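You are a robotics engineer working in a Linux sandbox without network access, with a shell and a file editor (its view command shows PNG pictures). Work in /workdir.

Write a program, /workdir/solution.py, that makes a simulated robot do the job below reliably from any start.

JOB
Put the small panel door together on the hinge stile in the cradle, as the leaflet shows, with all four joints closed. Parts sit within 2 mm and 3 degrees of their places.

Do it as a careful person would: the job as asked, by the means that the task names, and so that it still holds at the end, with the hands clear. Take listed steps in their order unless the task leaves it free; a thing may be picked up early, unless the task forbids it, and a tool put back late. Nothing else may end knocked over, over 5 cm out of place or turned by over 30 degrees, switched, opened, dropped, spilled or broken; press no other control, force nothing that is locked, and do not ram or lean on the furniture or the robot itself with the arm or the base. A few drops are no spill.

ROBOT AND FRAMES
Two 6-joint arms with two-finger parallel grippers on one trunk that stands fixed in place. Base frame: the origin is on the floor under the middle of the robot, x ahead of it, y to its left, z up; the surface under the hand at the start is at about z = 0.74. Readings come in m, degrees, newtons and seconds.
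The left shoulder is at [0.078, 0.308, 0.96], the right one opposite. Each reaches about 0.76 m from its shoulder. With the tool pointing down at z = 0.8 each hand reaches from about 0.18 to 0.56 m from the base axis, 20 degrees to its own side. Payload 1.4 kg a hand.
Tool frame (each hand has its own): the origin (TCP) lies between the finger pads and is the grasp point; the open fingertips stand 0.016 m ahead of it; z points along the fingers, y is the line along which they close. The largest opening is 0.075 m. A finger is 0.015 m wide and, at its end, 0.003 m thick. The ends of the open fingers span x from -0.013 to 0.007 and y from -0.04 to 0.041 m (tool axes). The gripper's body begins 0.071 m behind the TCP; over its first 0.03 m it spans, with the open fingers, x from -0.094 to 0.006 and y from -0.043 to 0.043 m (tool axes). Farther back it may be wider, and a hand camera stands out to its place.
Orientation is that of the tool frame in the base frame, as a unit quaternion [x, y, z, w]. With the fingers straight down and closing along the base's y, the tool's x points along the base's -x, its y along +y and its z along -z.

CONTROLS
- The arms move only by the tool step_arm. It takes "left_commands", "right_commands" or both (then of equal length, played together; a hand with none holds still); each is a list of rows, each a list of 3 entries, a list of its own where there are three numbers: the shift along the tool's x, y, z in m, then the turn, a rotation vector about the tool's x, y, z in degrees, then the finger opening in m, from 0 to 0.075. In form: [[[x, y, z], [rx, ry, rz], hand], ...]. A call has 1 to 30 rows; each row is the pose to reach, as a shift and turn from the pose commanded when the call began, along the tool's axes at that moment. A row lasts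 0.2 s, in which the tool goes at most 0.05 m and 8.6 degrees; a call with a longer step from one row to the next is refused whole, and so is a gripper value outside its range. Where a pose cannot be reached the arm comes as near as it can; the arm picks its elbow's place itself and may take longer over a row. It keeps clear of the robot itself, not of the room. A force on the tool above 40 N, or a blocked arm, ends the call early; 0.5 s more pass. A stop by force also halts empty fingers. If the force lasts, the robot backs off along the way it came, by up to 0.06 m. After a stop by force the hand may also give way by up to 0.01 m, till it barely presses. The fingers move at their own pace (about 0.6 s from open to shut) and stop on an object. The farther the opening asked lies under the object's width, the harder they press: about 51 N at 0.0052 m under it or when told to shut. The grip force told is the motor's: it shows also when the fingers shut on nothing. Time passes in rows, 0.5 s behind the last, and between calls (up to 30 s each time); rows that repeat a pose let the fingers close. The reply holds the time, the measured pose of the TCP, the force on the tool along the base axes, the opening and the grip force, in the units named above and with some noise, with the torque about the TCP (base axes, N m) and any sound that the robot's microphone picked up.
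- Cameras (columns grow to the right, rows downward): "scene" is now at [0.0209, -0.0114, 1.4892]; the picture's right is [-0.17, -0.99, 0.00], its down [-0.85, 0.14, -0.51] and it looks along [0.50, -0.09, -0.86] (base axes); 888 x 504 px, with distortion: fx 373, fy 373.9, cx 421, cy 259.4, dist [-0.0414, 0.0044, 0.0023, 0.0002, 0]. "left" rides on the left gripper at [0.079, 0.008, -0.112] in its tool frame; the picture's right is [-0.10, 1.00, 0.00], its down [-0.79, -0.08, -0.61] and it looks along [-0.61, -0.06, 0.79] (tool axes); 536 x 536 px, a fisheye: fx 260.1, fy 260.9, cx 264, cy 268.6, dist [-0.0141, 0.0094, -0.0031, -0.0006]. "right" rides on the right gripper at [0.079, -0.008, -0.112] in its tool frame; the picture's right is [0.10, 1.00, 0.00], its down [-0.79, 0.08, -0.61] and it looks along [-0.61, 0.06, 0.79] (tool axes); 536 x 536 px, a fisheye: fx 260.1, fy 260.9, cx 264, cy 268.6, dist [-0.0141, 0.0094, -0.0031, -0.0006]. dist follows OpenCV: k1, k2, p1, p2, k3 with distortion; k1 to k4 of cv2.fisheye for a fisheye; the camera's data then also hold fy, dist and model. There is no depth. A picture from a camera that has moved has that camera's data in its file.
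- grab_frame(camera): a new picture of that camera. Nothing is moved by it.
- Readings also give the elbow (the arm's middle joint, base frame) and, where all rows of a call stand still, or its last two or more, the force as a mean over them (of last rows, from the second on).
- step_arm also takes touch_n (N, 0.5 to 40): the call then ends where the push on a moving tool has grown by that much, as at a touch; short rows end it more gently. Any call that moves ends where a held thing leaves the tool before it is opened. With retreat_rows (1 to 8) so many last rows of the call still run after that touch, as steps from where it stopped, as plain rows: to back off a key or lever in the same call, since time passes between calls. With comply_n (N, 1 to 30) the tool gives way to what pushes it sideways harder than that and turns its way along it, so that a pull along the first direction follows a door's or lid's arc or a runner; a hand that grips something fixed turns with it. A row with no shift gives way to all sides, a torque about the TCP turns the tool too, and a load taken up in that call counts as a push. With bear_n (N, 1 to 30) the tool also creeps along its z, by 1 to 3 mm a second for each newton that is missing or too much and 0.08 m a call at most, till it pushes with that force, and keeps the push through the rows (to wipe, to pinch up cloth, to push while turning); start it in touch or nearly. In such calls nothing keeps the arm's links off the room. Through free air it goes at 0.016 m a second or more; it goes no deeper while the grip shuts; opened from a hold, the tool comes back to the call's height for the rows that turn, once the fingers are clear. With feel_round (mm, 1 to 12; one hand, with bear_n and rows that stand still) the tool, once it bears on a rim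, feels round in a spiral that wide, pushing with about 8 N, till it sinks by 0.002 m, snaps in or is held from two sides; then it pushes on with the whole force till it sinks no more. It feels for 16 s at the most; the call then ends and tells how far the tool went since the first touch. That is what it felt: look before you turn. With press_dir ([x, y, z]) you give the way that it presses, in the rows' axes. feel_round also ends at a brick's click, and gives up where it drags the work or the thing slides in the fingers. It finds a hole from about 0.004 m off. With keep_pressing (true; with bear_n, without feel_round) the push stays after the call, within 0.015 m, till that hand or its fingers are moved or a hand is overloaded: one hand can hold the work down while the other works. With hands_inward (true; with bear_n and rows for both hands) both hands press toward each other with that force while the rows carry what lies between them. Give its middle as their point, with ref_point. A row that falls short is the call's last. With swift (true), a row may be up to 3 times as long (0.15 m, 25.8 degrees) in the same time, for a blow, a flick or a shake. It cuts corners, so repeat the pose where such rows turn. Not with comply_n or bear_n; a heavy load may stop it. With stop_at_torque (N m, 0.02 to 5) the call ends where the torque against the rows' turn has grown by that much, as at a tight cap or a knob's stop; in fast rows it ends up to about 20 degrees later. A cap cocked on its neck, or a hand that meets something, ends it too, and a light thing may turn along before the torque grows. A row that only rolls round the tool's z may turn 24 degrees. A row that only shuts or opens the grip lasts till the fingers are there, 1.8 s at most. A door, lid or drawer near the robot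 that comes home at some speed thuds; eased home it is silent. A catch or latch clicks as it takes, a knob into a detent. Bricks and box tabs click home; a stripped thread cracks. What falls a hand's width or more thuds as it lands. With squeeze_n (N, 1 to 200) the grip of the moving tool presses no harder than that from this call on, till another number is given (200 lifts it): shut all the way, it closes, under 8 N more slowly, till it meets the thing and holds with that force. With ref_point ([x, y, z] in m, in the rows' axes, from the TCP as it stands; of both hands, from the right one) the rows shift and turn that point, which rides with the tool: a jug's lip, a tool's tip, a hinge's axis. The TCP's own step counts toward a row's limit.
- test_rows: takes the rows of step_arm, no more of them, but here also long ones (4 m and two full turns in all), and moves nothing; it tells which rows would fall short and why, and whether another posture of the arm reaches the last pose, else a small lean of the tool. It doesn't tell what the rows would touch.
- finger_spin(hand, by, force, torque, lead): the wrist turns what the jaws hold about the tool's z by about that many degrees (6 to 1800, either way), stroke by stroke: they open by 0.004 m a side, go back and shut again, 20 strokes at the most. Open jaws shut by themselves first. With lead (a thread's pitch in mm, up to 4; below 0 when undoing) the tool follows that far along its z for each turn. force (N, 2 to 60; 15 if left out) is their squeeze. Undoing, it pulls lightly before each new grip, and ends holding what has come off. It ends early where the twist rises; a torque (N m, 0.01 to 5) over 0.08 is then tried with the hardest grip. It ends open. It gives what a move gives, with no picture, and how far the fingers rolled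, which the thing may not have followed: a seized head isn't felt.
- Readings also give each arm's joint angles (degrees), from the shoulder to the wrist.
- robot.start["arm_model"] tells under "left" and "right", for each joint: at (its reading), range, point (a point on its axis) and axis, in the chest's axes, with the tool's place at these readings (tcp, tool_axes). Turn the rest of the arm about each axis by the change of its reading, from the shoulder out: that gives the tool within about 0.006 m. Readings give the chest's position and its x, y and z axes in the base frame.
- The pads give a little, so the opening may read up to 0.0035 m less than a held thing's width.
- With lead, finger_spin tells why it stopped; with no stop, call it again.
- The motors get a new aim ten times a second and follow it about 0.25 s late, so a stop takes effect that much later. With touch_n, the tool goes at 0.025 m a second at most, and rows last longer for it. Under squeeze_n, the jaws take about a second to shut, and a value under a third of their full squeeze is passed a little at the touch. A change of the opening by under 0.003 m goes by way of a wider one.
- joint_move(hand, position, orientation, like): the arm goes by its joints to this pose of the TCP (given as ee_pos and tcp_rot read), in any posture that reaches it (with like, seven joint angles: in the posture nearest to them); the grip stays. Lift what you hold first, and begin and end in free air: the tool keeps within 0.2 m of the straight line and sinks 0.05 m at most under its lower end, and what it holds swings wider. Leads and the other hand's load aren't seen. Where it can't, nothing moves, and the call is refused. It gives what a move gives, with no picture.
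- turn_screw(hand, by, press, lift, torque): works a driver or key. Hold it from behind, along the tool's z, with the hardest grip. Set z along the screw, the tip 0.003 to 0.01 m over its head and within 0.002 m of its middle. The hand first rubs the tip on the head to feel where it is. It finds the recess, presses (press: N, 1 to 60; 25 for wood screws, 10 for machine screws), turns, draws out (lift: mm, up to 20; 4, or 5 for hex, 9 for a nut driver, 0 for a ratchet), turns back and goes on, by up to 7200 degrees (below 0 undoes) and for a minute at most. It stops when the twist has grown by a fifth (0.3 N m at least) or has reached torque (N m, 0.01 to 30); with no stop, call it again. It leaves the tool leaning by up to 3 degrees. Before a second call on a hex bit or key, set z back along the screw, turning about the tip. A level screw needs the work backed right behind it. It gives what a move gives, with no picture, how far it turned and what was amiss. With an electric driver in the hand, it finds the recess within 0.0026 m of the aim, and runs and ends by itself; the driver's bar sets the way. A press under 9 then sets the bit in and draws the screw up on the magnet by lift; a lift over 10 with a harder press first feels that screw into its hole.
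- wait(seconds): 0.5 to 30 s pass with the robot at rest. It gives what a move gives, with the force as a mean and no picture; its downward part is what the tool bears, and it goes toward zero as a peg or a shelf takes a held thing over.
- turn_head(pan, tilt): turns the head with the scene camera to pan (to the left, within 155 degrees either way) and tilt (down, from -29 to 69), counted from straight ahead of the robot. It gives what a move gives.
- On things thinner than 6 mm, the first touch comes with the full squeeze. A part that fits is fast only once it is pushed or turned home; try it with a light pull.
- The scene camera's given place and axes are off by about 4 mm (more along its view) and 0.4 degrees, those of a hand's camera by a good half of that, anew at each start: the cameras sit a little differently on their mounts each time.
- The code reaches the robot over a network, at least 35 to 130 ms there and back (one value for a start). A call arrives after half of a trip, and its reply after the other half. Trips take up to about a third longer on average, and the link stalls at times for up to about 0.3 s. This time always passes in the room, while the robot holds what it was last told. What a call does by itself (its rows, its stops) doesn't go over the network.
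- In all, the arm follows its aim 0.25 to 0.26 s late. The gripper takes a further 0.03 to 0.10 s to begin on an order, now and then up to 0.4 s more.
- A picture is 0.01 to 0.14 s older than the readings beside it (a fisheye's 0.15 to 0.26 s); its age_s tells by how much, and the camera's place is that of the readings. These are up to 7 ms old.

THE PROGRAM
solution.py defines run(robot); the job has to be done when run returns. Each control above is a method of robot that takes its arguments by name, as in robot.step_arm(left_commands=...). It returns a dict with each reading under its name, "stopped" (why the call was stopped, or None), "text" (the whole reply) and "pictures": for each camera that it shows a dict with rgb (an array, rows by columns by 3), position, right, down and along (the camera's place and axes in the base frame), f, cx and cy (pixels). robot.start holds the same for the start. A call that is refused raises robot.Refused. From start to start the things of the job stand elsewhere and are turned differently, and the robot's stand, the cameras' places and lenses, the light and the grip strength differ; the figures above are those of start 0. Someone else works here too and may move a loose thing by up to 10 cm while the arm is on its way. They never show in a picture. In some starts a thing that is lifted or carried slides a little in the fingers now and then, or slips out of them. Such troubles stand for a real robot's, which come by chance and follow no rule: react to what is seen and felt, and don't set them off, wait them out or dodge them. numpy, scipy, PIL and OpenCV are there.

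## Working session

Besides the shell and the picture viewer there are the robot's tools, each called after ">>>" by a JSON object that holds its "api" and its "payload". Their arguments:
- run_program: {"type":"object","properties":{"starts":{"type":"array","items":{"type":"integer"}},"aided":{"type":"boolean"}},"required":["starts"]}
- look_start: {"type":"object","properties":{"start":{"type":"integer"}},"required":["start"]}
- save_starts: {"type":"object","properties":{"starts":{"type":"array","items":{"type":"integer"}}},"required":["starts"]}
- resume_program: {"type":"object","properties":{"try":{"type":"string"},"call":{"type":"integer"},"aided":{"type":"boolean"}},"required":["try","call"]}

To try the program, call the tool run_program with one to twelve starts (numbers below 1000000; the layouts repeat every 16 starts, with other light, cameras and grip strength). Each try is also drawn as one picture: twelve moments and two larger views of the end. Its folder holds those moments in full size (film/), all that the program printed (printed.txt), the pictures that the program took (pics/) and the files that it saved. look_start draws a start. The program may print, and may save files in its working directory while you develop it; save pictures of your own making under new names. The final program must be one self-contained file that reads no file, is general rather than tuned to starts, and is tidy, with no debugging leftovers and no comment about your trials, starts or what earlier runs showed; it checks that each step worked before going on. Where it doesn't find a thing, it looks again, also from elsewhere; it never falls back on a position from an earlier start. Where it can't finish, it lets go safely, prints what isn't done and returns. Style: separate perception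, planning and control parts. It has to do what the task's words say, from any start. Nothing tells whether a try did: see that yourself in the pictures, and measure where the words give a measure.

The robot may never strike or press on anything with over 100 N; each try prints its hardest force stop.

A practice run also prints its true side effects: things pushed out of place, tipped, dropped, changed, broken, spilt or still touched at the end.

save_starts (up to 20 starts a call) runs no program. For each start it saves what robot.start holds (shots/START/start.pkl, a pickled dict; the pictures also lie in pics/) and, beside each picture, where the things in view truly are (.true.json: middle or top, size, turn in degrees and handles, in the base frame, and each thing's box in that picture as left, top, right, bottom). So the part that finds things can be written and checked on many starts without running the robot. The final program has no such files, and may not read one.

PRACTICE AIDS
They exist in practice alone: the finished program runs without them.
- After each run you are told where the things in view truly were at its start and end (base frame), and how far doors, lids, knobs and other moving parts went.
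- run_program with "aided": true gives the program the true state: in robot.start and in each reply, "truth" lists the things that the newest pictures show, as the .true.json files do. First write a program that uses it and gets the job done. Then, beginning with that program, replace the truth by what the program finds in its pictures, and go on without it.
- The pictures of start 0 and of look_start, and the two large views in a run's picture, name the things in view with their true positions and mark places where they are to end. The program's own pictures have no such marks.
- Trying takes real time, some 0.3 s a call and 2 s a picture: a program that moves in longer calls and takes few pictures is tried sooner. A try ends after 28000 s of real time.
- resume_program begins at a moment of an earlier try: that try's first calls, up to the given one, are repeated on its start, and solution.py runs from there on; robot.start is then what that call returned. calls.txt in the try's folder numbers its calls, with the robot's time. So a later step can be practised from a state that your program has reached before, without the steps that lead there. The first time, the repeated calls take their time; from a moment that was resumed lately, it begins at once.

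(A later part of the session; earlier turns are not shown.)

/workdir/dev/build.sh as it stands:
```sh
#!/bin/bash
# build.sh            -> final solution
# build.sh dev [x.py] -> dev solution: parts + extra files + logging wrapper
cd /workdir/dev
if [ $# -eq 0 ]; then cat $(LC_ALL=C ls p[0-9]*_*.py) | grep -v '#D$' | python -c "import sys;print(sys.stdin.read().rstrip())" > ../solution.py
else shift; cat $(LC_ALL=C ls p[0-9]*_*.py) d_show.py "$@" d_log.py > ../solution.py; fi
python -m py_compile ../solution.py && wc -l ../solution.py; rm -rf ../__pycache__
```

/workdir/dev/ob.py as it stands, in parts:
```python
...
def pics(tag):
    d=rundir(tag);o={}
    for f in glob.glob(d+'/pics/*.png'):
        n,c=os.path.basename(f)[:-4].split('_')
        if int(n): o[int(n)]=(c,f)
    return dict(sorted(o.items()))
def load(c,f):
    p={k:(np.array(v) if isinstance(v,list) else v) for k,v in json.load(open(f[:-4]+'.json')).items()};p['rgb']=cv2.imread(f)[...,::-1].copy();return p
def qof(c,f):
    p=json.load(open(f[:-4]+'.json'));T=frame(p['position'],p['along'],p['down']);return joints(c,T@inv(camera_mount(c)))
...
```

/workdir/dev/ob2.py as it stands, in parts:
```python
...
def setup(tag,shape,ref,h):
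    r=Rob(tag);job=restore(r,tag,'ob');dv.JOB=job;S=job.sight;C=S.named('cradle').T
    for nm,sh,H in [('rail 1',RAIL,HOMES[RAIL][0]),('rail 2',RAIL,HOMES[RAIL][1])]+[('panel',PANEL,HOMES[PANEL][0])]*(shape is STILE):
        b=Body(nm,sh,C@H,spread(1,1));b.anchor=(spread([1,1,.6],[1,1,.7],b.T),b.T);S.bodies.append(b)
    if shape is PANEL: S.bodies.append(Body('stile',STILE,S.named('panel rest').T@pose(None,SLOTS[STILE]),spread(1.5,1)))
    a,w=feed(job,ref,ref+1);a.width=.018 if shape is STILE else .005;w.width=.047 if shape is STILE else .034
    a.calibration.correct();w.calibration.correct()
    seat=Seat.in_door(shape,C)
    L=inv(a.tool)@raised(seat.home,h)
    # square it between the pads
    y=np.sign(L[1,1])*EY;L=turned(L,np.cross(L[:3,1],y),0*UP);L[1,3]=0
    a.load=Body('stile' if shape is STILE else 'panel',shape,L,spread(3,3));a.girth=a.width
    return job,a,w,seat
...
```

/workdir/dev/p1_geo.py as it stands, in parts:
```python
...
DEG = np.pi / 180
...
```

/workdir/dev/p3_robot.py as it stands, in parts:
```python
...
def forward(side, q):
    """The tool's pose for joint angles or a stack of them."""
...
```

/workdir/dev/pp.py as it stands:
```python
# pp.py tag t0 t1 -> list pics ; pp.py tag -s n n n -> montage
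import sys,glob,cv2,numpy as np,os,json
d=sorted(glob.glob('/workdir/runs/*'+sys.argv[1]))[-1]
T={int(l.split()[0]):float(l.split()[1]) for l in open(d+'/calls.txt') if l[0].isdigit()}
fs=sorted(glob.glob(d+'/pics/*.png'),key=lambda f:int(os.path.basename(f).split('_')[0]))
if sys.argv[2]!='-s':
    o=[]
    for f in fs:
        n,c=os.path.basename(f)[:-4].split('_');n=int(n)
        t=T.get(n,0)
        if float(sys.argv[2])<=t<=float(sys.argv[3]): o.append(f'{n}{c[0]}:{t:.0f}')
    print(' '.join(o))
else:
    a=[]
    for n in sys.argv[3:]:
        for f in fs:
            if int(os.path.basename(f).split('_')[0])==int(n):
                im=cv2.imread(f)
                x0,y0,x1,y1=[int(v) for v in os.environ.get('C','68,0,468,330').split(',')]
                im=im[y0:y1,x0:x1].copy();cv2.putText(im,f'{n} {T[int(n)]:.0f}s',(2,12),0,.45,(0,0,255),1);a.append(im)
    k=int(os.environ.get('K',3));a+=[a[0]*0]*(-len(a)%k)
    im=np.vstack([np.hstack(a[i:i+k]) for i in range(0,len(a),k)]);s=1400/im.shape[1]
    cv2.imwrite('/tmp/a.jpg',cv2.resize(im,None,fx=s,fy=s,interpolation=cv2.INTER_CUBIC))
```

View /tmp/a.jpg

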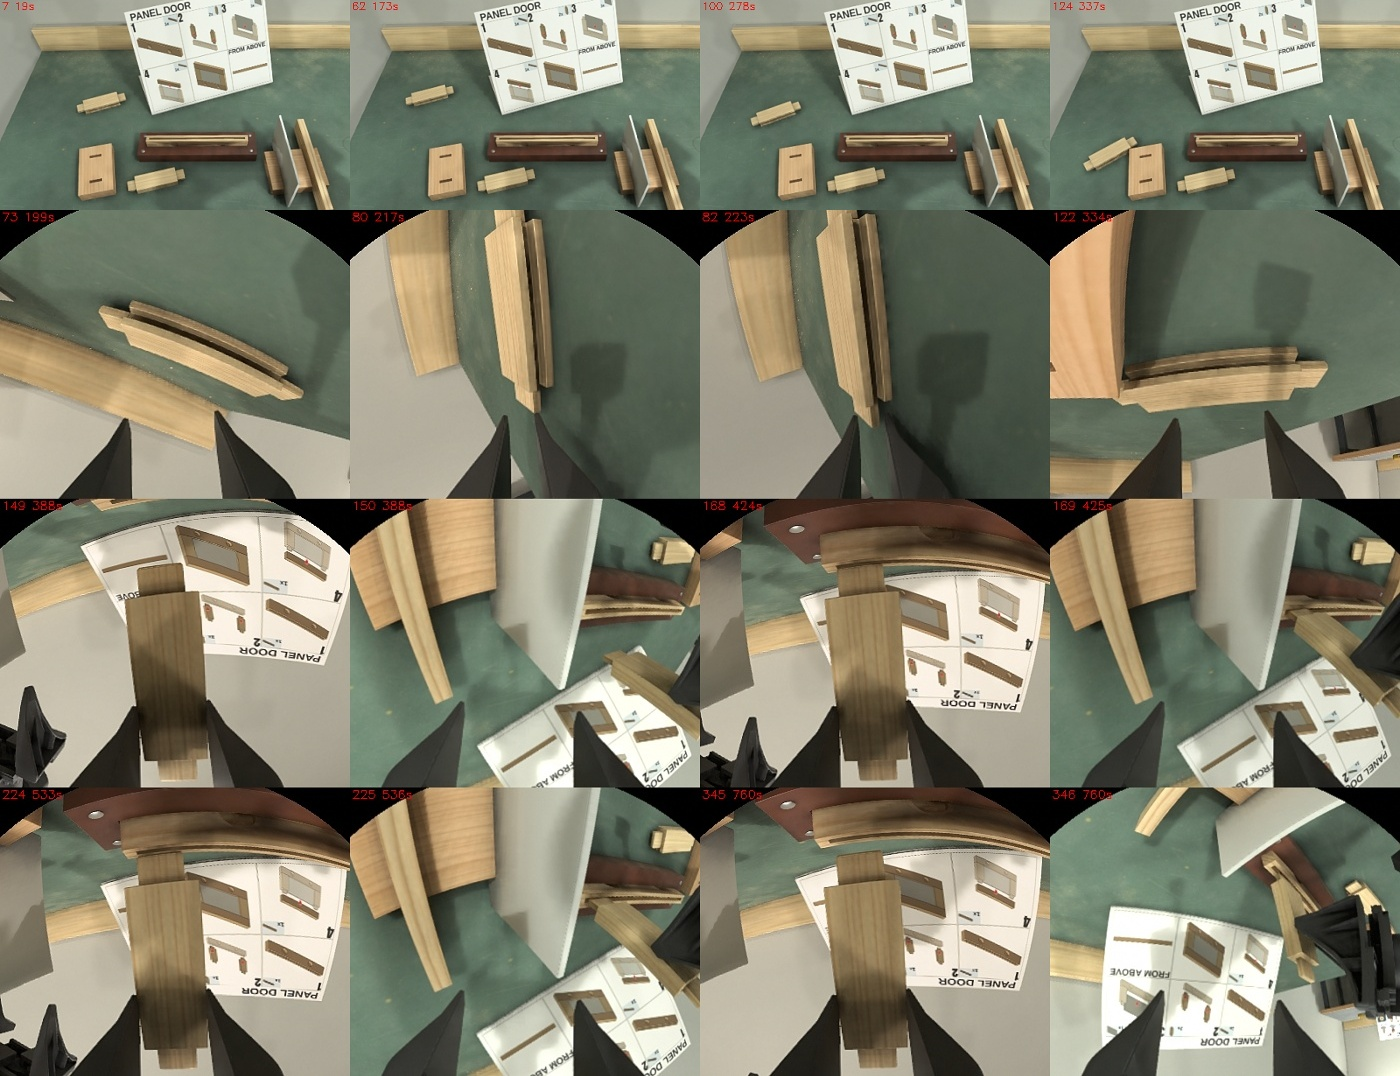

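```bash
cd /workdir/dev; cat p8_control.py
```

```text
# ======================================================================================================
# Control: moving the arms
# ======================================================================================================

class Arm:
    """Drives one arm by its joint angles and keeps track of what it was told and what it holds."""

    TREMOR = np.array([0.42, 1.1, -0.9, 0.65, 0.55, 0.55]) * DEG

    def __init__(self, robot, side):
        self.robot, self.side, self.calibration = robot, side, Calibration(side)
        self.grip, self.load, self.girth, self.bias = OPEN, None, 0, np.zeros(6)
        self._note(robot.start)
        self.aim = self.q

    def _note(self, reply):
        T = pose(Rotation.from_quat(reply[self.side + '_tcp_rot']).as_matrix(), reply[self.side + '_ee_pos'])
        q = joints(self.side, T)
        read = np.delete(reply[self.side + '_joint angles'], 2) * DEG
        self.q = q if np.abs(q - read).max() < 0.5 * DEG else read
        self.width = reply[self.side + '_grip_width']
        self.force = np.array(reply[self.side + '_ft_force'])  #D

    @property
    def tool(self):
        return self.calibration.tool(self.q)

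    @property
    def margin(self):
        """The room to keep from things on the way, which shrinks as the arm is calibrated."""
        return 0.02 + 0.035 / (1 + len(self.calibration.postures)) ** 2

    @property
    def held(self):
        return self.load.at(self.tool @ self.load.T)

    def links(self):
        centres, radii = arm_balls(self.side, (self.q + self.calibration.bend(self.q))[None])
        return apply(self.calibration.base, centres[0]), radii

    def synchronise(self):
        """Commands the present pose outright, so that later steps count from a known one."""
        self.aim, self.bias = np.clip(self.q, Q_LOW + DEG, Q_HIGH - DEG), np.zeros(6)
        T = forward(self.side, self.aim)
        try:
            self._note(self.robot.joint_move(hand=self.side, position=T[:3, 3].tolist(),
                                             orientation=Rotation.from_matrix(T[:3, :3]).as_quat().tolist()))
        except self.robot.Refused:
            pass

    def play(self, postures, **options):
        """Passes through the postures, one row each unless a step is too long for that."""
        rows, last = [], self.aim
        for q in postures:
            q = np.clip(q, Q_LOW + 0.3 * DEG, Q_HIGH - 0.3 * DEG)
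            q[2] = max(q[2], FOREARM_SET + 4 * DEG)
            for count in itertools.count(1):
                steps = np.linspace(last, q, count + 1)
                tools = forward(self.side, steps)
                moves = np.array([apart(a, b) for a, b in zip(tools, tools[1:])])
                if (moves.max(0) <= [0.04, 8 * DEG]).all() and np.abs(q - last).max() / count < 12 * DEG:
                    break
            rows += list(steps[1:])
            last = q
        for first in range(0, len(rows), 30):
            back, batch = inv(forward(self.side, self.aim)), rows[first:first + 30]
            commands = [[D[:3, 3].tolist(), (rotvec(D) / DEG).tolist(), self.grip] for D in back @ forward(self.side, batch)]
            reply = self.robot.step_arm(**{self.side + '_commands': commands}, **options)
            self._note(reply)
            self.aim = self.q if reply['stopped'] else batch[-1]
            if self.load and self.width < 0.35 * self.girth:
                name, self.load = self.load.name, None
                raise Trouble(f'the {name} has slipped out of the {self.side} hand')
            if reply['stopped']:
                raise Trouble(f'the {self.side} arm was stopped: {reply["stopped"]}')
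            if 'out of reach' in reply['text']:
                raise Trouble(f'the {self.side} arm fell short')

    def tremble(self, way, fading=10, lead=0):
        """Follows the readings in way with a tremor, which frees the joints of their friction and then fades."""
        rows = np.array(list(way) + [way[-1]] * (fading + 1)) + self.bias + lead
        size = np.concatenate([np.full(len(way), 0.9), np.linspace(1, 0.35, fading), [0]])
        self.play(rows + np.outer(size * (-1) ** (np.arange(len(rows)) // 2), self.TREMOR))

    def settle(self, way, tolerance=1.2 * MM, tries=2):
        """Follows the readings in way through free air and comes to rest at the last, learning the joints' sag."""
        for _ in range(tries):
            self.tremble(way)
            error = way[-1] - self.q
            shift, turn = apart(forward(self.side, way[-1]), forward(self.side, self.q))
            if shift > 4 * MM: note('  settle', error / DEG * 10, f'{shift / MM:.1f}mm {turn / DEG:.2f}', 'bias', self.bias / DEG * 10)  #D
            if shift > 18 * MM or turn > 4 * DEG:
                raise Trouble(f'the {self.side} arm is held back')
            self.bias = np.clip(self.bias + np.where(np.abs(error) > 0.3 * DEG, 0.8, 0.5) * error, -2.2 * DEG, 2.2 * DEG)
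            if shift + 0.08 * turn < tolerance:
                break
            way = way[-1:]

    def line(self, T, step=6 * MM):
        """Readings along the straight way from the present true pose to T."""
        start = self.tool
        shift, turn = apart(T, start)
        count = max(1, int(np.ceil(max(shift / step, turn / (step / 0.15)))))
        q = self.calibration.joints(np.array([blend(start, T, (i + 1) / count) for i in range(count)]))
        if not (self.calibration.slack(q) > -2).all():
            raise Trouble(f'the {self.side} arm cannot reach')
        return list(q)

    def glide(self, T, **options):
        """Goes straight through free air to the true pose T."""
        self.settle(self.line(T), **options)

    def effort(self, force, point, q=None):
        """The lead of the command over the joints, now or at q, at which the tool exerts a force at a point."""
        return jacobian(self.side, self.q if q is None else q, point)[:3].T @ force / STIFFNESS

    def set_grip(self, opening, **options):
        self.grip = float(np.clip(opening, 0, OPEN))
        self.play([self.aim] * 3, **options)
```

```bash
cd /workdir/dev; python pp.py 052_start6004 0 200; sed -n 1,48p ../runs/052_start6004/calls.txt | tr '\n' ';'; C=0,0,536,500 K=4 python pp.py 052_start6004 -s 7 28 33 36 41 48 52 55
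```

```text
0s:0 0l:0 0r:0 7s:18 12r:28 16r:34 20r:50 27l:62 31l:78 35l:96 41r:115 48l:130 52l:137 59l:157 72s:197 529r:0 530l:0 532r:0 533l:0 535r:0 536l:0 538r:0 539l:0 542r:0 543l:0 545r:0 546l:0 548r:0 549l:0 552r:0 553l:0 556r:0 557l:0 559r:0 560l:0 564r:0 565l:0 569r:0 570l:0 573s:0 576r:0
1 0.8 s joint_move;2 2.7 s step_arm;3 3.5 s joint_move;4 5.5 s step_arm;5 6.6 s turn_head;6 6.7 s grab_frame;7 18.0 s step_arm;8 18.9 s step_arm;9 21.9 s step_arm;10 22.0 s grab_frame;11 24.7 s step_arm;12 27.6 s step_arm;13 27.7 s grab_frame;14 30.7 s step_arm;15 33.7 s step_arm;16 33.7 s grab_frame;17 39.2 s step_arm;18 45.8 s step_arm;19 47.2 s step_arm;20 50.3 s step_arm;21 50.3 s grab_frame;22 53.2 s step_arm;23 56.2 s step_arm;24 56.2 s grab_frame;25 59.1 s step_arm;26 62.1 s step_arm;27 62.1 s grab_frame;28 69.1 s step_arm;29 74.9 s step_arm;30 77.8 s step_arm;31 77.9 s grab_frame;32 85.3 s step_arm;33 87.2 s step_arm;34 92.4 s step_arm;35 95.5 s step_arm;36 95.6 s grab_frame;37 101.4 s step_arm;38 104.3 s step_arm;39 104.4 s grab_frame;40 111.2 s step_arm;41 114.6 s step_arm;42 117.6 s step_arm;43 120.5 s step_arm;44 120.6 s grab_frame;45 124.2 s step_arm;46 127.2 s step_arm;47 129.3 s step_arm;48 130.4 s step_arm;
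```

View /tmp/a.jpg

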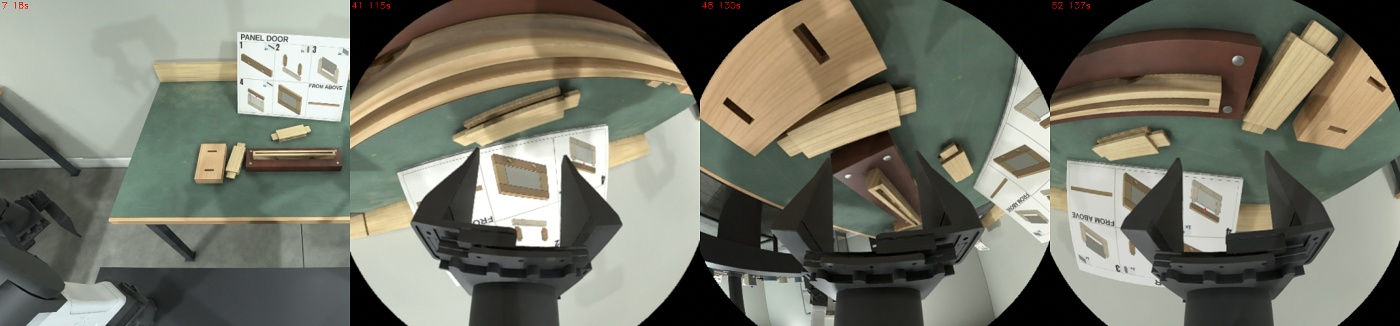

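```bash
cd /workdir/dev; cat > /tmp/q.py <<'E'
from ob import *
np.set_printoptions(precision=3,suppress=True)
P=pics('052_start6004')
for n in (27,31,35,41,48,52,59):
    c,f=P[n];q=qof(c,f);T=forward(c,q);j=json.load(open(f[:-4]+'.json'))
    print(n,c,(q/DEG).round(1),T[:3,3],T[:3,2],'cam',np.array(j['position']),{k:v for k,v in j.items() if k in('time','age_s')})
E
PYTHONPATH=. python /tmp/q.py; ls ../runs/052_start6004/pics | head -50 | tr '\n' ' '; cat p7_plan.py
```

```text
000_left.json 000_left.png 000_right.json 000_right.png 000_scene.json 000_scene.png 007_scene.json 007_scene.png 012_right.json 012_right.png 016_right.json 016_right.png 020_right.json 020_right.png 027_left.json 027_left.png 031_left.json 031_left.png 035_left.json 035_left.png 041_right.json 041_right.png 048_left.json 048_left.png 052_left.json 052_left.png 059_left.json 059_left.png 072_scene.json 072_scene.png 076_left.json 076_left.png 079_left.json 079_left.png 086_left.json 086_left.png 093_left.json 093_left.png 095_scene.json 095_scene.png 098_left.json 098_left.png 102_left.json 102_left.png 111_right.json 111_right.png 118_right.json 118_right.png 120_scene.json 120_scene.png # ======================================================================================================
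# Planning: clearance and paths
# ======================================================================================================

def part_balls(shape):
    """Balls along the rim of each of a part's flat blocks."""
    centres, radii = [], []
    for lo, hi in shape.blocks:
        r = (hi[1] - lo[1]) / 2
        xs, zs = (np.linspace(lo[k] + r, hi[k] - r, 2 + int((hi[k] - lo[k] - 2 * r) / (18 * MM))) for k in (0, 2))
        rim = [(x, 0, z) for x, z in itertools.product(xs, zs) if x in xs[[0, -1]] or z in zs[[0, -1]]]
        centres += rim
        radii += [r] * len(rim)
    return np.array(centres), np.array(radii)


def gaps(centres, radii, other_centres, other_radii):
    """Least gap between each of a stack of ball sets and one other set."""
    squared = (centres ** 2).sum(-1)[..., None] + (other_centres ** 2).sum(-1) - 2 * centres @ other_centres.T
    return (np.sqrt(np.maximum(squared, 0)) - radii[:, None] - other_radii).min((-1, -2))


class Space:
    """The room that one arm has, with a given finger opening and load, among bodies and the other arm."""

    TIP_LEEWAY = 6 * MM
    TRUNK = Body('trunk', Shape([box(70, 70, (850, 1600)), box((-200, 165), 458, (785, 868)),
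                                 box((0, 130), (235, 365), (850, 960)), box((0, 130), (-365, -235), (850, 960))]), np.eye(4))

    def __init__(self, calibration, bench, bodies, width, load=None, other=None):
        self.calibration, self.bench, self.bodies = calibration, bench, list(bodies)
        self.other, self.load = other, load
        self.centres, self.radii = hand_balls(width)
        self.tips = np.flatnonzero((self.centres[:, 2] > 0))
        if load is not None:
            centres, radii = part_balls(load.shape)
            self.centres, self.radii = np.vstack([self.centres, apply(load.T, centres)]), np.concatenate([self.radii, radii])

    def balls(self, q):
        calibration = self.calibration
        links, radii = arm_balls(calibration.side, q + calibration.bend(q))
        centres = np.concatenate([place(calibration.tool(q), self.centres), apply(calibration.base, links)], 1)
        return centres.astype(np.float32), np.concatenate([self.radii, radii]).astype(np.float32)

    def clearance(self, q):
        """Least gap to anything for each of a stack of postures."""
        return np.concatenate([np.zeros(0)] + [self._clearance(q[i:i + 300]) for i in range(0, len(q), 300)])

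    def _clearance(self, q):
        centres, radii = self.balls(q)
        height = self.bench.distance(centres) - radii
        height[:, self.tips] += self.TIP_LEEWAY
        gap = height.min(1)
        own = len(self.radii)
        gap = np.minimum(gap, (np.linalg.norm(centres[:, :own] - centres[:, own, None], axis=-1) - radii[:own] - radii[own]).min(1))
        for body in self.bodies + [self.TRUNK]:
            balls = np.r_[:own, own + 4:len(radii)] if body is self.TRUNK else slice(None)
            gap = np.minimum(gap, (body.distance(centres[:, balls]) - radii[balls]).min(1))
        return gap if self.other is None else np.minimum(gap, gaps(centres, radii, *self.other) - 14 * MM)

    def rate(self, poses):
        """Joint angles, joint slack in degrees and clearance for each of a stack of tool poses."""
        q = self.calibration.joints(poses)
        room, gap = self.calibration.slack(q), np.full(len(q), -1.0)
        gap[room > 0] = self.clearance(q[room > 0])
        return q, room, gap

    def way_out(self, q, margin):
        """Postures, from q on, along the straight line that best leads into the open; a part in a seat goes up."""
        tool, first = self.calibration.tool(q), self.clearance(q[None])[0]
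        back, reaches = -tool[:3, 2], np.arange(0, 0.17 if self.load else 0.11, 0.005)
        ways = [UP] if self.load and first < 0 else [back, unit(UP + back + 1e-3 * EX), UP, unit(UP - EX)]
        best = -np.inf, q[None]
        for direction in ways if first < margin else []:
            way, room, gap = self.rate(np.array([shifted(tool, reach * direction) for reach in reaches]))
            way[0], gap[0], room[0] = q, first, 1
            count = np.cumprod((room > 0) & ((gap > first - 2 * MM) | (len(ways) == 1))).sum()
            gap = np.minimum(gap[:count], margin)
            best = max(best, (gap.sum() + gap.max() * (len(reaches) - count), way[:gap.argmax() + 1]), key=lambda option: option[0])
        return best[1]

    def path(self, start, goal, margin):
        """Postures to pass on a clear way: straight out of a tight start, through the open, and straight into a tight goal."""
        out, back = self.way_out(start, margin), self.way_out(goal, margin)[::-1]
        crossing = (self._crossing(out[-1], back[0], margin, self._safety)
                    or self._crossing(out[-1], back[0], margin - 0.01, self.clearance))
        if not crossing:
            raise Trouble(f'there is no clear way for the {self.calibration.side} arm')
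        return [*out[1::2], out[-1], *crossing, *back[1:-1:2], goal]

    def _safety(self, q):
        """The clearance, which for a loaded hand also counts how far the load is from leaving the bench."""
        if not self.load:
            return self.clearance(q)
        return np.minimum(self.clearance(q), self.bench.inside((self.calibration.tool(q) @ self.load.T)[:, :3, 3]) - 0.03)

    def _crossing(self, start, goal, margin, clearance):
        """Postures to pass on a clear way, if one is found; close to its ends the way may be as tight as they are."""
        ends = np.array([start, goal])
        tight, spots = clearance(ends) - 2 * MM, self.calibration.tool(ends)
        weights = np.array([1, 1, 0.7, 0.5, 0.4, 0.25])

        def clear(a, b):
            q = np.linspace(a, b, 2 + int(np.abs((b - a) * weights).sum() / (2.5 * DEG)))
            tools = self.calibration.tool(q)
            away = np.linalg.norm(tools[:, None, :3] - spots[:, :3], axis=-2) @ [0.05, 0.05, 0.05, 1]
            return (clearance(q) >= np.minimum(margin, (tight + 0.25 * away).min(1))).all()

        if clear(start, goal):
            return [goal]
        trees = [[(start, None)], [(goal, None)]]
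        for attempt in range(1000):
            grown, met = trees[attempt % 2], trees[1 - attempt % 2]
            if attempt % 6 < 4:
                T = self.calibration.tool(grown[RANDOM.integers(len(grown))][0])
                aim = self.calibration.joints(nudged(T, RANDOM.normal([-.04, 0, .07, 0, 0, 0], [.06, .06, .06, .25, .25, .25])))
            else:
                aim = RANDOM.uniform(np.array([-60, -30, 50, -70, 20, -110]) * DEG, np.array([70, 50, 160, 80, 160, 110]) * DEG)
            if self.calibration.slack(aim) < 2:
                continue
            near = min(grown, key=lambda node: np.linalg.norm((node[0] - aim) * weights))
            aim = near[0] + (aim - near[0]) * min(1, 30 * DEG / np.linalg.norm((aim - near[0]) * weights))
            if not clear(near[0], aim):
                continue
            grown.append((aim, near))
            far = min(met, key=lambda node: np.linalg.norm((node[0] - aim) * weights))
            if clear(aim, far[0]):
                way = self._trace(grown[-1])[::-1] + self._trace(far)
                return self._shorten(way[::-1] if attempt % 2 else way, clear)
        return []

    @staticmethod
    def _trace(node):
        way = []
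        while node is not None:
            way.append(node[0])
            node = node[1]
        return way

    @staticmethod
    def _shorten(way, clear):
        kept, i = [], 0
        while i < len(way) - 1:
            i = next(j for j in range(len(way) - 1, i, -1) if j == i + 1 or clear(way[i], way[j]))
            kept.append(way[i])
        return kept


def viewpoint(space, current, targets, hiders, merit, margin, distance=(0.13, 0.3)):
    """The merit and the posture for the best look at the target points; merit rates a stack of camera positions."""
    calibration, count, middle = space.calibration, 6000, targets.mean(0)
    sight = RANDOM.normal(size=(count, 3))
    sight[:, 2] = -np.abs(sight[:, 2]) + 0.1
    sight /= np.linalg.norm(sight, axis=1, keepdims=True)
    eyes = middle - sight * RANDOM.uniform(distance[0], distance[1] + 0.15, (count, 1))
    down = np.cross(sight, np.cross(UP + 0.8 * EX + 0.7 * RANDOM.normal(size=(count, 3)), sight))
    down /= np.linalg.norm(down, axis=1, keepdims=True)
    askew = Rotation.from_rotvec(RANDOM.uniform([-0.65, -0.35, 0], [-0.25, 0.35, 0], (count, 3))).as_matrix()
    cameras = np.tile(np.eye(4), (count, 1, 1))
    cameras[:, :3, :3], cameras[:, :3, 3] = np.stack([np.cross(down, sight), down, sight], -1) @ askew, eyes
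    q, room, gap = space.rate(cameras @ inv(calibration.mount))
    local = (targets - eyes[:, None]) @ cameras[:, :3, :3]
    local /= np.linalg.norm(local, axis=-1, keepdims=True)
    framed = (local[..., 2] > np.cos(53 * DEG)) & (local[..., 1] < -0.14 + 0.35 * np.maximum(np.abs(local[..., 0]) - 0.35, 0))
    score = (merit(eyes) + 4 * framed.mean(1) + 0.03 * np.minimum(room, 15) - 0.25 * np.abs(q - current).sum(1) / np.pi
             - 8 * np.maximum(np.linalg.norm(eyes - middle, axis=1) - distance[1], 0))
    order = [i for i in np.argsort(-np.nan_to_num(score, nan=-99)) if room[i] > 5 and gap[i] > margin][:250]
    hidden = [np.any([body.hides(eyes[i], targets) for body in hiders], 0).mean() for i in order]
    return max(((score[i] - 6 * share, q[i]) for i, share in zip(order, hidden)), key=lambda found: found[0], default=(-np.inf, None))

Traceback (most recent call last):
  File "/tmp/q.py", line 1, in <module>
    from ob import *
  File "/workdir/dev/ob.py", line 1, in <module>
    from dv import *
  File "/workdir/dev/dv.py", line 3, in <module>
    for _f in sorted(glob.glob(_d+'/p[0-9]*_*.py')): exec(compile(open(_f).read(),_f,'exec'))
                                                     ~~~~^^^^^^^^^^^^^^^^^^^^^^^^^^^^^^^^^^^^
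  File "/workdir/dev/p1_geo.py", line 7, in <module>
    import cv2
ModuleNotFoundError: No module named 'cv2'
```

```bash
cd /workdir/dev; cp /tmp/q.py q6.py; python q6.py
```

```text
27 left [38.9 29.8 75.  45.  93.1 38.6] [ 0.434 -0.025  0.958] [ 0.425 -0.273 -0.863] cam [0.315 0.008 1.02 ] {'age_s': 0.22}
31 left [11.1 53.8 59.1 41.  56.4 22.3] [0.564 0.093 0.876] [ 0.252 -0.614 -0.748] cam [0.46  0.158 0.937] {'age_s': 0.221}
35 left [ 49.2  41.5  58.6  47.  100.9  42.8] [ 0.422 -0.116  0.952] [ 0.491 -0.279 -0.825] cam [ 0.3   -0.078  1.003] {'age_s': 0.2}
41 right [17.5 58.9 65.9  9.9 84.2 27.9] [ 0.643 -0.077  0.811] [ 0.644  0.309 -0.7  ] cam [ 0.51  -0.1    0.839] {'age_s': 0.162}
48 left [ 15.9  56.5  59.1  53.7  68.2 -94. ] [0.569 0.133 0.814] [ 0.064 -0.405 -0.912] cam [0.6   0.243 0.891] {'age_s': 0.206}
52 left [ 23.8  60.2  49.   45.1 103.4  33.7] [0.589 0.083 0.834] [ 0.479  0.042 -0.877] cam [0.466 0.069 0.894] {'age_s': 0.196}
59 left [19.4 83.2 34.6  9.1 81.2 83.9] [0.706 0.    0.787] [ 0.695 -0.406 -0.594] cam [ 0.584 -0.02   0.848] {'age_s': 0.2}
```

```bash
cd /workdir/dev; python ob2.py 050_start5028 s 461 457 480 | cut -c1-60; python ob2.py 050_start5036 p 398 389 420 | cut -c1-60; ./build.sh; mkdir -p bak/f6; cp p[0-9]*_*.py ../solution.py bak/f6/; awk 'length>160' ../solution.py | wc -l; python -m pyflakes ../solution.py 2>&1 | head; diff bak/f5/solution.py ../solution.py
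```

```text
2701 ../solution.py
0
python3.13: No module named pyflakes
1150c1150
<         """Drops what is no longer where it was, and searches the views for all that is missing."""
---
>         """Drops what is no longer where it was, unless an arm with a load may be hiding it, and searches the views for all that is missing."""
1157c1157
<         self.bodies += [body for body in doubted if shares[body] > 0.45 and not self.named(body.name)]
---
>         self.bodies += [body for body in doubted if (shares[body] > 0.45 or self.loads()) and not self.named(body.name)]
1176,1177c1176,1179
<         """Sets a held part flat between the pads, where it can slide and pivot but hardly lean."""
<         normal = load.T[:3, np.abs(load.T[1, :3]).argmax()]
---
>         """Sets a part that is held by its broad faces flat between the pads, where it can slide and pivot but hardly lean."""
>         normal = load.T[:3, 1]
>         if abs(normal[1]) < 0.7:
>             return
Traceback (most recent call last):
  File "/workdir/dev/ob2.py", line 29, in <module>
    job,a,w,seat=setup(tag,shape,int(sys.argv[3]),.029 if shape is STILE else .145)
                 ~~~~~^^^^^^^^^^^^^^^^^^^^^^^^^^^^^^^^^^^^^^^^^^^^^^^^^^^^^^^^^^^^^
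  File "/workdir/dev/ob2.py", line 10, in setup
    L=inv(a.tool)@raised(seat.home,h)
                         ^^^^^^^^^
AttributeError: 'list' object has no attribute 'home'
Traceback (most recent call last):
  File "/workdir/dev/ob2.py", line 29, in <module>
    job,a,w,seat=setup(tag,shape,int(sys.argv[3]),.029 if shape is STILE else .145)
                 ~~~~~^^^^^^^^^^^^^^^^^^^^^^^^^^^^^^^^^^^^^^^^^^^^^^^^^^^^^^^^^^^^^
  File "/workdir/dev/ob2.py", line 10, in setup
    L=inv(a.tool)@raised(seat.home,h)
                         ^^^^^^^^^
AttributeError: 'list' object has no attribute 'home'
```

```bash
cd /workdir/dev; sed -i 's/seat=Seat.in_door(shape,C)$/seat=Seat.in_door(shape,C)[0]/' ob2.py; python ob2.py 050_start5028 s 461 457 490 | cut -c1-50; python ob2.py 050_start5036 p 398 389 430 | cut -c1-50; ./build.sh; cmp ../solution.py bak/f6/solution.py
```

```text
457 feet [ 1 -2 61  1 -2 56] jump [ 0.3 -0.  -0.  
461 feet [ 0  3 34  0  3 34] jump [ 1.2 -0.   1.2 
464 feet [-2  2 27 -2  2 23] jump [-1.2  1.2 -0.1 
467 feet [ 1  2 20  1  1 12] jump [ 0.5 -0.2 -0.3 
470 feet [ 2  2 13  2  0 13] jump [ 0.5 -1.1 -0.  
473 feet [ 3  2 12  3  1 14] jump [-1.   0.7  0.4 
476 feet [ 2 -2 14  2 -2 14] jump [ 0.6  0.4 -1.2 
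480 feet [ 3  8 22  3  6 19] jump [ 0.1 -1.1  0.1 
483 feet [ 3 12 35  3 10 31] jump [-0.5  0.5  1.6 
488 feet [ 5 15 36  5 13 35] jump [-0.5  0.3 -1.1 
389 feet [ -4  -1 165  -4  -1 165] jump [ 0.2  0. 
393 feet [  2   4 136   2   5 137] jump [-0.4  1.3
398 feet [  2   1 132   2   1 133] jump [ 0.2  0.7
402 feet [  0  -1 150   0  -1 151] jump [-0.3 -1. 
406 feet [  0   0 144   0   0 144] jump [ 0.2 -1.7
409 feet [  1   6 125   1   7 126] jump [ 1.2  2. 
412 feet [  1   5 121   1   4 120] jump [-1.5  0.3
415 feet [  3   6 120   3   5 117] jump [-0.8 -0.2
419 feet [ -2   3 119  -2  14 112] jump [ 1.7  0.8
422 feet [  4   3 115   4  12 117] jump [-0.  -0.6
427 feet [  4   2 101   4  14  99] jump [-0.7  0.1
430 feet [ 6  1 60  6 12 61] jump [ 2.1  0.1  0.6 
2701 ../solution.py
```

>>> {"api": "run_program", "payload": {"starts": [7008,7009,7010,7011,7012,7013,7014,7015,7016,7017,7018,7019]}}

```text
start 7008: the program ran to its end; ended at 736 s after 333 calls; force stops 0; side effects: none; picture: runs/053_start7008/film.png
truly, at the start (base frame, m): door rail middle [0.655, 0.076, 0.749], turned 155.0 degrees; door rail middle [0.364, 0.401, 0.749], turned 28.0 degrees; plywood panel middle [0.542, -0.384, 0.81], turned -14.0 degrees; plain stile middle [0.523, -0.462, 0.78], turned -14.0 degrees; hinge stile middle [0.5, -0.11, 0.774], turned -90.0 degrees; rail rest middle [0.471, 0.221, 0.755], turned -114.0 degrees; panel rest middle [0.533, -0.423, 0.755], turned -14.0 degrees
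truly, at the end (base frame, m): door rail middle [0.5, -0.228, 0.852], turned 90.0 degrees; door rail middle [0.5, 0.007, 0.852], turned -90.0 degrees; plywood panel middle [0.5, -0.11, 0.851], turned 90.0 degrees; plain stile middle [0.5, -0.11, 0.929], turned 90.0 degrees; panel rest middle [0.533, -0.423, 0.755], turned -14.0 degrees; rail rest middle [0.471, 0.221, 0.755], turned -114.0 degrees
Setback: the rail 2 is not where it was.
The door is together and its joints are closed.

start 7009: the program ran to its end; ended at 827 s after 369 calls; force stops 0; side effects: none; picture: runs/053_start7009/film.png
truly, at the start (base frame, m): door rail middle [0.545, 0.22, 0.782], turned -16.0 degrees; door rail middle [0.438, 0.007, 0.749], turned -20.0 degrees; plywood panel middle [0.544, -0.199, 0.81], turned -6.0 degrees; plain stile middle [0.535, -0.278, 0.78], turned -6.0 degrees; panel rest middle [0.54, -0.238, 0.755], turned -6.0 degrees; hinge stile middle [0.55, 0.039, 0.774], turned -90.0 degrees; rail rest middle [0.54, 0.33, 0.755], turned -90.0 degrees
truly, at the end (base frame, m): door rail middle [0.55, 0.158, 0.852], turned -90.0 degrees; door rail middle [0.55, -0.077, 0.852], turned 90.0 degrees; plywood panel middle [0.55, 0.041, 0.851], turned 90.0 degrees; plain stile middle [0.55, 0.04, 0.929], turned 90.0 degrees; rail rest middle [0.54, 0.33, 0.755], turned -90.0 degrees
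The door is together and its joints are closed.

start 7010: the program ran to its end; ended at 623 s after 285 calls; force stops 0; side effects: none; picture: runs/053_start7010/film.png
truly, at the start (base frame, m): door rail middle [0.385, -0.033, 0.749], turned -155.0 degrees; door rail middle [0.383, 0.143, 0.749], turned 64.0 degrees; plywood panel middle [0.507, -0.312, 0.81], turned -5.0 degrees; plain stile middle [0.5, -0.392, 0.78], turned -5.0 degrees; hinge stile middle [0.5, -0.06, 0.774], turned -90.0 degrees; rail rest middle [0.49, 0.23, 0.755], turned -90.0 degrees; panel rest middle [0.504, -0.352, 0.755], turned -5.0 degrees
truly, at the end (base frame, m): door rail middle [0.5, -0.177, 0.852], turned 90.0 degrees; door rail middle [0.5, 0.058, 0.852], turned -90.0 degrees; plywood panel middle [0.5, -0.059, 0.851], turned 90.0 degrees; plain stile middle [0.5, -0.06, 0.929], turned 90.0 degrees; panel rest middle [0.504, -0.351, 0.755], turned -5.0 degrees
Setback: the rail 2 is not where it was.
The door is together and its joints are closed.

start 7011: the program ran to its end; ended at 711 s after 327 calls; force stops 0; side effects: none; picture: runs/053_start7011/film.png
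truly, at the start (base frame, m): door rail middle [0.444, 0.265, 0.749], turned 42.0 degrees; door rail middle [0.618, 0.142, 0.817], turned 143.0 degrees; plywood panel middle [0.482, -0.287, 0.81], turned 7.0 degrees; plain stile middle [0.493, -0.366, 0.78], turned 7.0 degrees; panel rest middle [0.488, -0.326, 0.755], turned 7.0 degrees; hinge stile middle [0.55, -0.01, 0.774], turned -90.0 degrees; rail rest middle [0.577, 0.269, 0.755], turned -91.0 degrees
truly, at the end (base frame, m): door rail middle [0.55, -0.127, 0.852], turned 90.0 degrees; door rail middle [0.55, 0.108, 0.852], turned -90.0 degrees; plywood panel middle [0.55, -0.009, 0.851], turned 90.0 degrees; plain stile middle [0.55, -0.01, 0.929], turned 90.0 degrees; panel rest middle [0.487, -0.325, 0.755], turned 7.0 degrees
The door is together and its joints are closed.

start 7012: the program ran to its end; ended at 1172 s after 509 calls; force stops 0; side effects: none; picture: runs/053_start7012/film.png
truly, at the start (base frame, m): door rail middle [0.68, -0.057, 0.749], turned -164.0 degrees; door rail middle [0.556, 0.144, 0.749], turned -101.0 degrees; plywood panel middle [0.516, -0.326, 0.81], turned -14.0 degrees; plain stile middle [0.496, -0.403, 0.78], turned -14.0 degrees; rail rest middle [0.54, 0.23, 0.755], turned -90.0 degrees; panel rest middle [0.506, -0.364, 0.755], turned -14.0 degrees
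truly, at the end (base frame, m): door rail middle [0.55, -0.178, 0.852], turned 90.0 degrees; door rail middle [0.55, 0.057, 0.852], turned -90.0 degrees; plywood panel middle [0.55, -0.061, 0.851], turned -90.0 degrees; plain stile middle [0.55, -0.061, 0.929], turned 90.0 degrees; panel rest middle [0.506, -0.363, 0.755], turned -15.0 degrees
Setback: the rail 2 has slipped out of the left hand.
The door is together and its joints are closed.

start 7013: the program ran to its end; ended at 712 s after 328 calls; force stops 0; side effects: none; picture: runs/053_start7013/film.png
truly, at the start (base frame, m): door rail middle [0.48, 0.299, 0.749], turned 85.0 degrees; door rail middle [0.34, 0.187, 0.749], turned 172.0 degrees; plywood panel middle [0.584, -0.18, 0.81], turned -10.0 degrees; plain stile middle [0.571, -0.259, 0.78], turned -10.0 degrees; hinge stile middle [0.5, 0.09, 0.774], turned -90.0 degrees; rail rest middle [0.49, 0.38, 0.755], turned -90.0 degrees; panel rest middle [0.578, -0.22, 0.755], turned -10.0 degrees
truly, at the end (base frame, m): door rail middle [0.5, -0.027, 0.852], turned 90.0 degrees; door rail middle [0.5, 0.208, 0.852], turned -90.0 degrees; plywood panel middle [0.5, 0.091, 0.851], turned 90.0 degrees; plain stile middle [0.5, 0.091, 0.929], turned 90.0 degrees; rail rest middle [0.49, 0.38, 0.755], turned -90.0 degrees
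Setback: the left arm cannot reach.
The door is together and its joints are closed.

start 7014: the program ran to its end; ended at 975 s after 434 calls; force stops 0; side effects: none; picture: runs/053_start7014/film.png
truly, at the start (base frame, m): door rail middle [0.528, 0.238, 0.749], turned -75.0 degrees; door rail middle [0.507, 0.254, 0.77], turned 9.0 degrees; plywood panel middle [0.492, -0.222, 0.81], turned 5.0 degrees; plain stile middle [0.498, -0.302, 0.78], turned 5.0 degrees; panel rest middle [0.495, -0.262, 0.755], turned 5.0 degrees; hinge stile middle [0.55, 0.039, 0.774], turned -90.0 degrees; rail rest middle [0.55, 0.38, 0.755], turned -81.0 degrees
truly, at the end (base frame, m): door rail middle [0.55, 0.157, 0.852], turned -90.0 degrees; door rail middle [0.55, -0.078, 0.852], turned 90.0 degrees; plywood panel middle [0.55, 0.04, 0.851], turned 90.0 degrees; plain stile middle [0.55, 0.04, 0.929], turned 90.0 degrees; panel rest middle [0.495, -0.263, 0.755], turned 5.0 degrees; rail rest middle [0.55, 0.38, 0.755], turned -82.0 degrees
Setback: the rail 2 has slipped out of the left hand.
Setback: the rail 2 is not where it was.
Setback: the panel has slipped out of the right hand.
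Setback: the right arm is held back.
The door is together and its joints are closed.

start 7015: the program ran to its end; ended at 696 s after 320 calls; force stops 0; side effects: none; picture: runs/053_start7015/film.png
truly, at the start (base frame, m): door rail middle [0.382, 0.115, 0.749], turned 53.0 degrees; door rail middle [0.661, 0.22, 0.749], turned 169.0 degrees; plywood panel middle [0.453, -0.293, 0.81], turned -24.0 degrees; plain stile middle [0.421, -0.367, 0.78], turned -24.0 degrees; rail rest middle [0.49, 0.23, 0.755], turned -90.0 degrees; panel rest middle [0.437, -0.33, 0.755], turned -24.0 degrees
truly, at the end (base frame, m): door rail middle [0.5, -0.178, 0.852], turned 90.0 degrees; door rail middle [0.5, 0.057, 0.852], turned -90.0 degrees; plywood panel middle [0.5, -0.06, 0.851], turned -90.0 degrees; plain stile middle [0.5, -0.06, 0.929], turned 90.0 degrees; panel rest middle [0.437, -0.33, 0.755], turned -24.0 degrees
The door is together and its joints are closed.

start 7016: the program ran to its end; ended at 2789 s after 1230 calls; force stops 0; side effects: none; picture: runs/053_start7016/film.png
truly, at the start (base frame, m): door rail middle [0.581, 0.143, 0.749], turned -140.0 degrees; door rail middle [0.57, 0.166, 0.768], turned -43.0 degrees; plywood panel middle [0.465, -0.202, 0.81], turned -74.0 degrees; plain stile middle [0.388, -0.224, 0.78], turned -74.0 degrees; brass door pull middle [-0.011, -0.633, 0.754], turned -40.0 degrees; panel rest middle [0.427, -0.213, 0.755], turned -74.0 degrees
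truly, at the end (base frame, m): door rail middle [0.713, 0.076, 0.852], turned -135.0 degrees; door rail middle [0.545, -0.092, 0.853], turned 45.0 degrees; plywood panel middle [0.63, -0.007, 0.851], turned -135.0 degrees; plain stile middle [0.625, -0.012, 0.941], turned 45.0 degrees; brass door pull middle [-0.011, -0.633, 0.754], turned -40.0 degrees; panel rest middle [0.426, -0.213, 0.755], turned -74.0 degrees; cardboard tray left inner wall middle [-0.097, -0.733, 0.741], turned to 0.0 degrees (shut 90.0, open 0.0)
truly, parts that move: cardboard tray left inner wall turns from 90 (shut) to 0 (open) degrees: 0 at the start, 0 to 0 on the way, 0 at the end
was blocked; the commanded pose is now the measured one.
Setback: the left arm was stopped: stopped in row 6 (left hand): the arm was blocked; the commanded pose is now the measured one.
Setback: the left arm was stopped: stopped in row 6 (left hand): the arm was blocked; the commanded pose is now the measured one.
Setback: the left arm was stopped: stopped in row 6 (left hand): the arm was blocked; the commanded pose is now the measured one.
Setback: the left arm was stopped: stopped in row 6 (left hand): the arm was blocked; the commanded pose is now the measured one.
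Setback: the left arm was stopped: stopped in row 6 (left hand): the arm was blocked; the commanded pose is now the measured one.
Setback: the left arm was stopped: stopped in row 6 (left hand): the arm was blocked; the commanded pose is now the measured one.
Setback: the left arm was stopped: stopped in row 6 (left hand): the arm was blocked; the commanded pose is now the measured one.
Setback: the left arm was stopped: stopped in row 6 (left hand): the arm was blocked; the commanded pose is now the measured one.
Setback: the left arm was stopped: stopped in row 6 (left hand): the arm was blocked; the commanded pose is now the measured one.
Setback: the left arm was stopped: stopped in row 6 (left hand): the arm was blocked; the commanded pose is now the measured one.
Setback: the left arm was stopped: stopped in row 6 (left hand): the arm was blocked; the commanded pose is now the measured one.
Setback: the left arm was stopped: stopped in row 6 (left hand): the arm was blocked (hand on something outside); the commanded pose is now the measured one.
Setback: the left arm was stopped: stopped in row 6 (left hand): the arm was blocked; the commanded pose is now the measured one.
Setback: the left arm was stopped: stopped in row 6 (left hand): the arm was blocked; the commanded pose is now the measured one.
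Setback: the left arm was stopped: stopped in row 6 (left hand): the arm was blocked; the commanded pose is now the measured one.
Setback: the left arm was stopped: stopped in row 6 (left hand): the arm was blocked (hand on something outside); the commanded pose is now the measured one.
Setback: the left arm was stopped: stopped in row 6 (left hand): the arm was blocked; the commanded pose is now the measured one.
Setback: the left arm was stopped: stopped in row 6 (left hand): the arm was blocked; the commanded pose is now the measured one.
The door is not finished; not in place: stile.

start 7017: the program ran to its end; ended at 874 s after 407 calls; force stops 0; side effects: none; picture: runs/053_start7017/film.png
truly, at the start (base frame, m): door rail middle [0.732, 0.352, 0.749], turned -160.0 degrees; door rail middle [0.445, 0.149, 0.749], turned 15.0 degrees; plywood panel middle [0.466, -0.186, 0.81], turned 5.0 degrees; plain stile middle [0.473, -0.266, 0.78], turned 5.0 degrees; panel rest middle [0.47, -0.226, 0.755], turned 5.0 degrees; rail rest middle [0.473, 0.313, 0.755], turned -78.0 degrees
truly, at the end (base frame, m): door rail middle [0.55, 0.157, 0.852], turned -90.0 degrees; door rail middle [0.55, -0.078, 0.852], turned 90.0 degrees; plywood panel middle [0.55, 0.039, 0.851], turned -90.0 degrees; plain stile middle [0.55, 0.04, 0.929], turned 90.0 degrees; rail rest middle [0.473, 0.313, 0.755], turned -78.0 degrees; panel rest middle [0.469, -0.226, 0.755], turned 5.0 degrees
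The door is together and its joints are closed.

start 7018: the program ran to its end; ended at 829 s after 386 calls; force stops 0; side effects: none; picture: runs/053_start7018/film.png
truly, at the start (base frame, m): door rail middle [0.604, 0.14, 0.762], turned 67.0 degrees; door rail middle [0.373, -0.05, 0.749], turned -128.0 degrees; plywood panel middle [0.522, -0.281, 0.81], turned -22.0 degrees; plain stile middle [0.492, -0.355, 0.78], turned -22.0 degrees; hinge stile middle [0.5, -0.01, 0.774], turned -90.0 degrees; panel rest middle [0.507, -0.318, 0.755], turned -22.0 degrees; rail rest middle [0.534, 0.3, 0.755], turned -87.0 degrees
truly, at the end (base frame, m): door rail middle [0.5, -0.128, 0.852], turned 90.0 degrees; door rail middle [0.5, 0.107, 0.852], turned -90.0 degrees; plywood panel middle [0.5, -0.009, 0.851], turned -90.0 degrees; plain stile middle [0.5, -0.01, 0.929], turned 90.0 degrees; panel rest middle [0.51, -0.313, 0.755], turned -17.0 degrees; rail rest middle [0.534, 0.3, 0.755], turned -87.0 degrees
Setback: the panel has slipped out of the right hand.
The door is together and its joints are closed.

start 7019: the program ran to its end; ended at 695 s after 328 calls; force stops 0; side effects: none; picture: runs/053_start7019/film.png
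truly, at the start (base frame, m): door rail middle [0.489, 0.401, 0.749], turned -175.0 degrees; door rail middle [0.534, 0.157, 0.749], turned -78.0 degrees; plywood panel middle [0.473, -0.267, 0.81], turned -15.0 degrees; plain stile middle [0.452, -0.344, 0.78], turned -15.0 degrees; panel rest middle [0.463, -0.305, 0.755], turned -15.0 degrees; rail rest middle [0.498, 0.268, 0.755], turned -93.0 degrees; hinge stile middle [0.55, -0.06, 0.774], turned -90.0 degrees
truly, at the end (base frame, m): door rail middle [0.55, 0.058, 0.852], turned -90.0 degrees; door rail middle [0.55, -0.177, 0.852], turned 90.0 degrees; plywood panel middle [0.55, -0.059, 0.851], turned -90.0 degrees; plain stile middle [0.55, -0.06, 0.929], turned 90.0 degrees; panel rest middle [0.463, -0.305, 0.755], turned -15.0 degrees; rail rest middle [0.498, 0.268, 0.755], turned -93.0 degrees
The door is together and its joints are closed.
```

```bash
cd /workdir/dev; cut -c1-150 ../runs/053_start7016/printed.txt | uniq -c; python pp.py 053_start7016 600 3000 | cut -c1-3500; ls ../runs/053_start7016/film
```

```text
      1 Setback: the right arm cannot reach.
      1 Setback: the stile has slipped out of the right hand.
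     17 Setback: the left arm was stopped: stopped in row 6 (left hand): the arm was blocked; the commanded pose is now the measured one.
      1 Setback: the left arm was stopped: stopped in row 6 (left hand): the arm was blocked (hand on something outside); the commanded pose is now the measur
      3 Setback: the left arm was stopped: stopped in row 6 (left hand): the arm was blocked; the commanded pose is now the measured one.
      1 Setback: the left arm was stopped: stopped in row 6 (left hand): the arm was blocked (hand on something outside); the commanded pose is now the measur
      2 Setback: the left arm was stopped: stopped in row 6 (left hand): the arm was blocked; the commanded pose is now the measured one.
      1 The door is not finished; not in place: stile.
253l:611 256l:616 260l:623 267l:636 268r:636 269l:636 270r:639 275r:649 278r:652 281r:659 284r:666 288r:670 297r:691 298l:696 301r:702 302l:706 304r:709 305l:713 307r:715 308l:719 312r:730 313l:733 315r:740 316l:741 319r:745 320l:748 322r:752 323l:752 325r:758 326l:761 328r:764 329l:768 332r:775 333l:778 337r:785 338l:788 341s:797 346r:814 349r:817 351r:824 354r:828 360r:835 363r:839 367r:849 369s:851 374r:860 377r:862 380r:870 383r:873 389r:890 395r:918 396l:921 399r:932 400l:935 402r:937 403l:939 407r:950 408l:953 410r:956 411l:958 413r:962 414l:963 422r:981 423l:985 424r:988 425l:990 427s:994 434s:1011 437r:1016 441l:1024 445r:1035 450l:1045 455l:1055 466l:1077 472l:1093 483s:1118 486l:1125 491l:1136 502l:1161 507l:1171 519s:1197 522l:1203 527l:1214 538l:1241 543l:1252 555s:1278 558l:1282 563l:1295 574l:1322 579l:1333 590s:1357 593l:1361 598l:1374 609l:1401 614l:1412 626s:1436 629l:1444 634l:1456 645l:1481 650l:1491 662s:1519 665l:1525 670l:1538 681l:1564 686l:1576 698s:1601 701l:1608 706l:1617 717l:1645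 721l:1654 733s:1678 736l:1686 740l:1693 751l:1719 756l:1730 767s:1753 770l:1760 775l:1769 786l:1793 791l:1805 802s:1827 805l:1836 809l:1844 820l:1870 825l:1881 836s:1904 839l:1910 843l:1918 854l:1947 859l:1957 870s:1980 873l:1987 878l:1997 889l:2023 894l:2035 904s:2056 907l:2062 912l:2075 923l:2099 928l:2112 940s:2137 943l:2144 948l:2154 959l:2180 964l:2192 975s:2214 978l:2221 983l:2231 994l:2258 999l:2270 1010s:2293 1013l:2300 1018l:2310 1029l:2337 1034l:2349 1045s:2372 1048l:2379 1053l:2389 1064l:2418 1069l:2430 1080s:2452 1083l:2459 1088l:2469 1099l:2497 1104l:2509 1115s:2531 1118l:2538 1123l:2548 1134l:2574 1139l:2586 1150s:2610 1153l:2618 1158l:2628 1169l:2654 1174l:2665 1185s:2688 1188l:2694 1193l:2703 1204l:2730 1209l:2742 1219s:2763 1222l:2771 1227l:2780
00_0s.png
01_112s.png
02_235s.png
03_511s.png
04_835s.png
05_1143s.png
06_1384s.png
07_1626s.png
08_1926s.png
09_2242s.png
10_2480s.png
11_2789s.png
```

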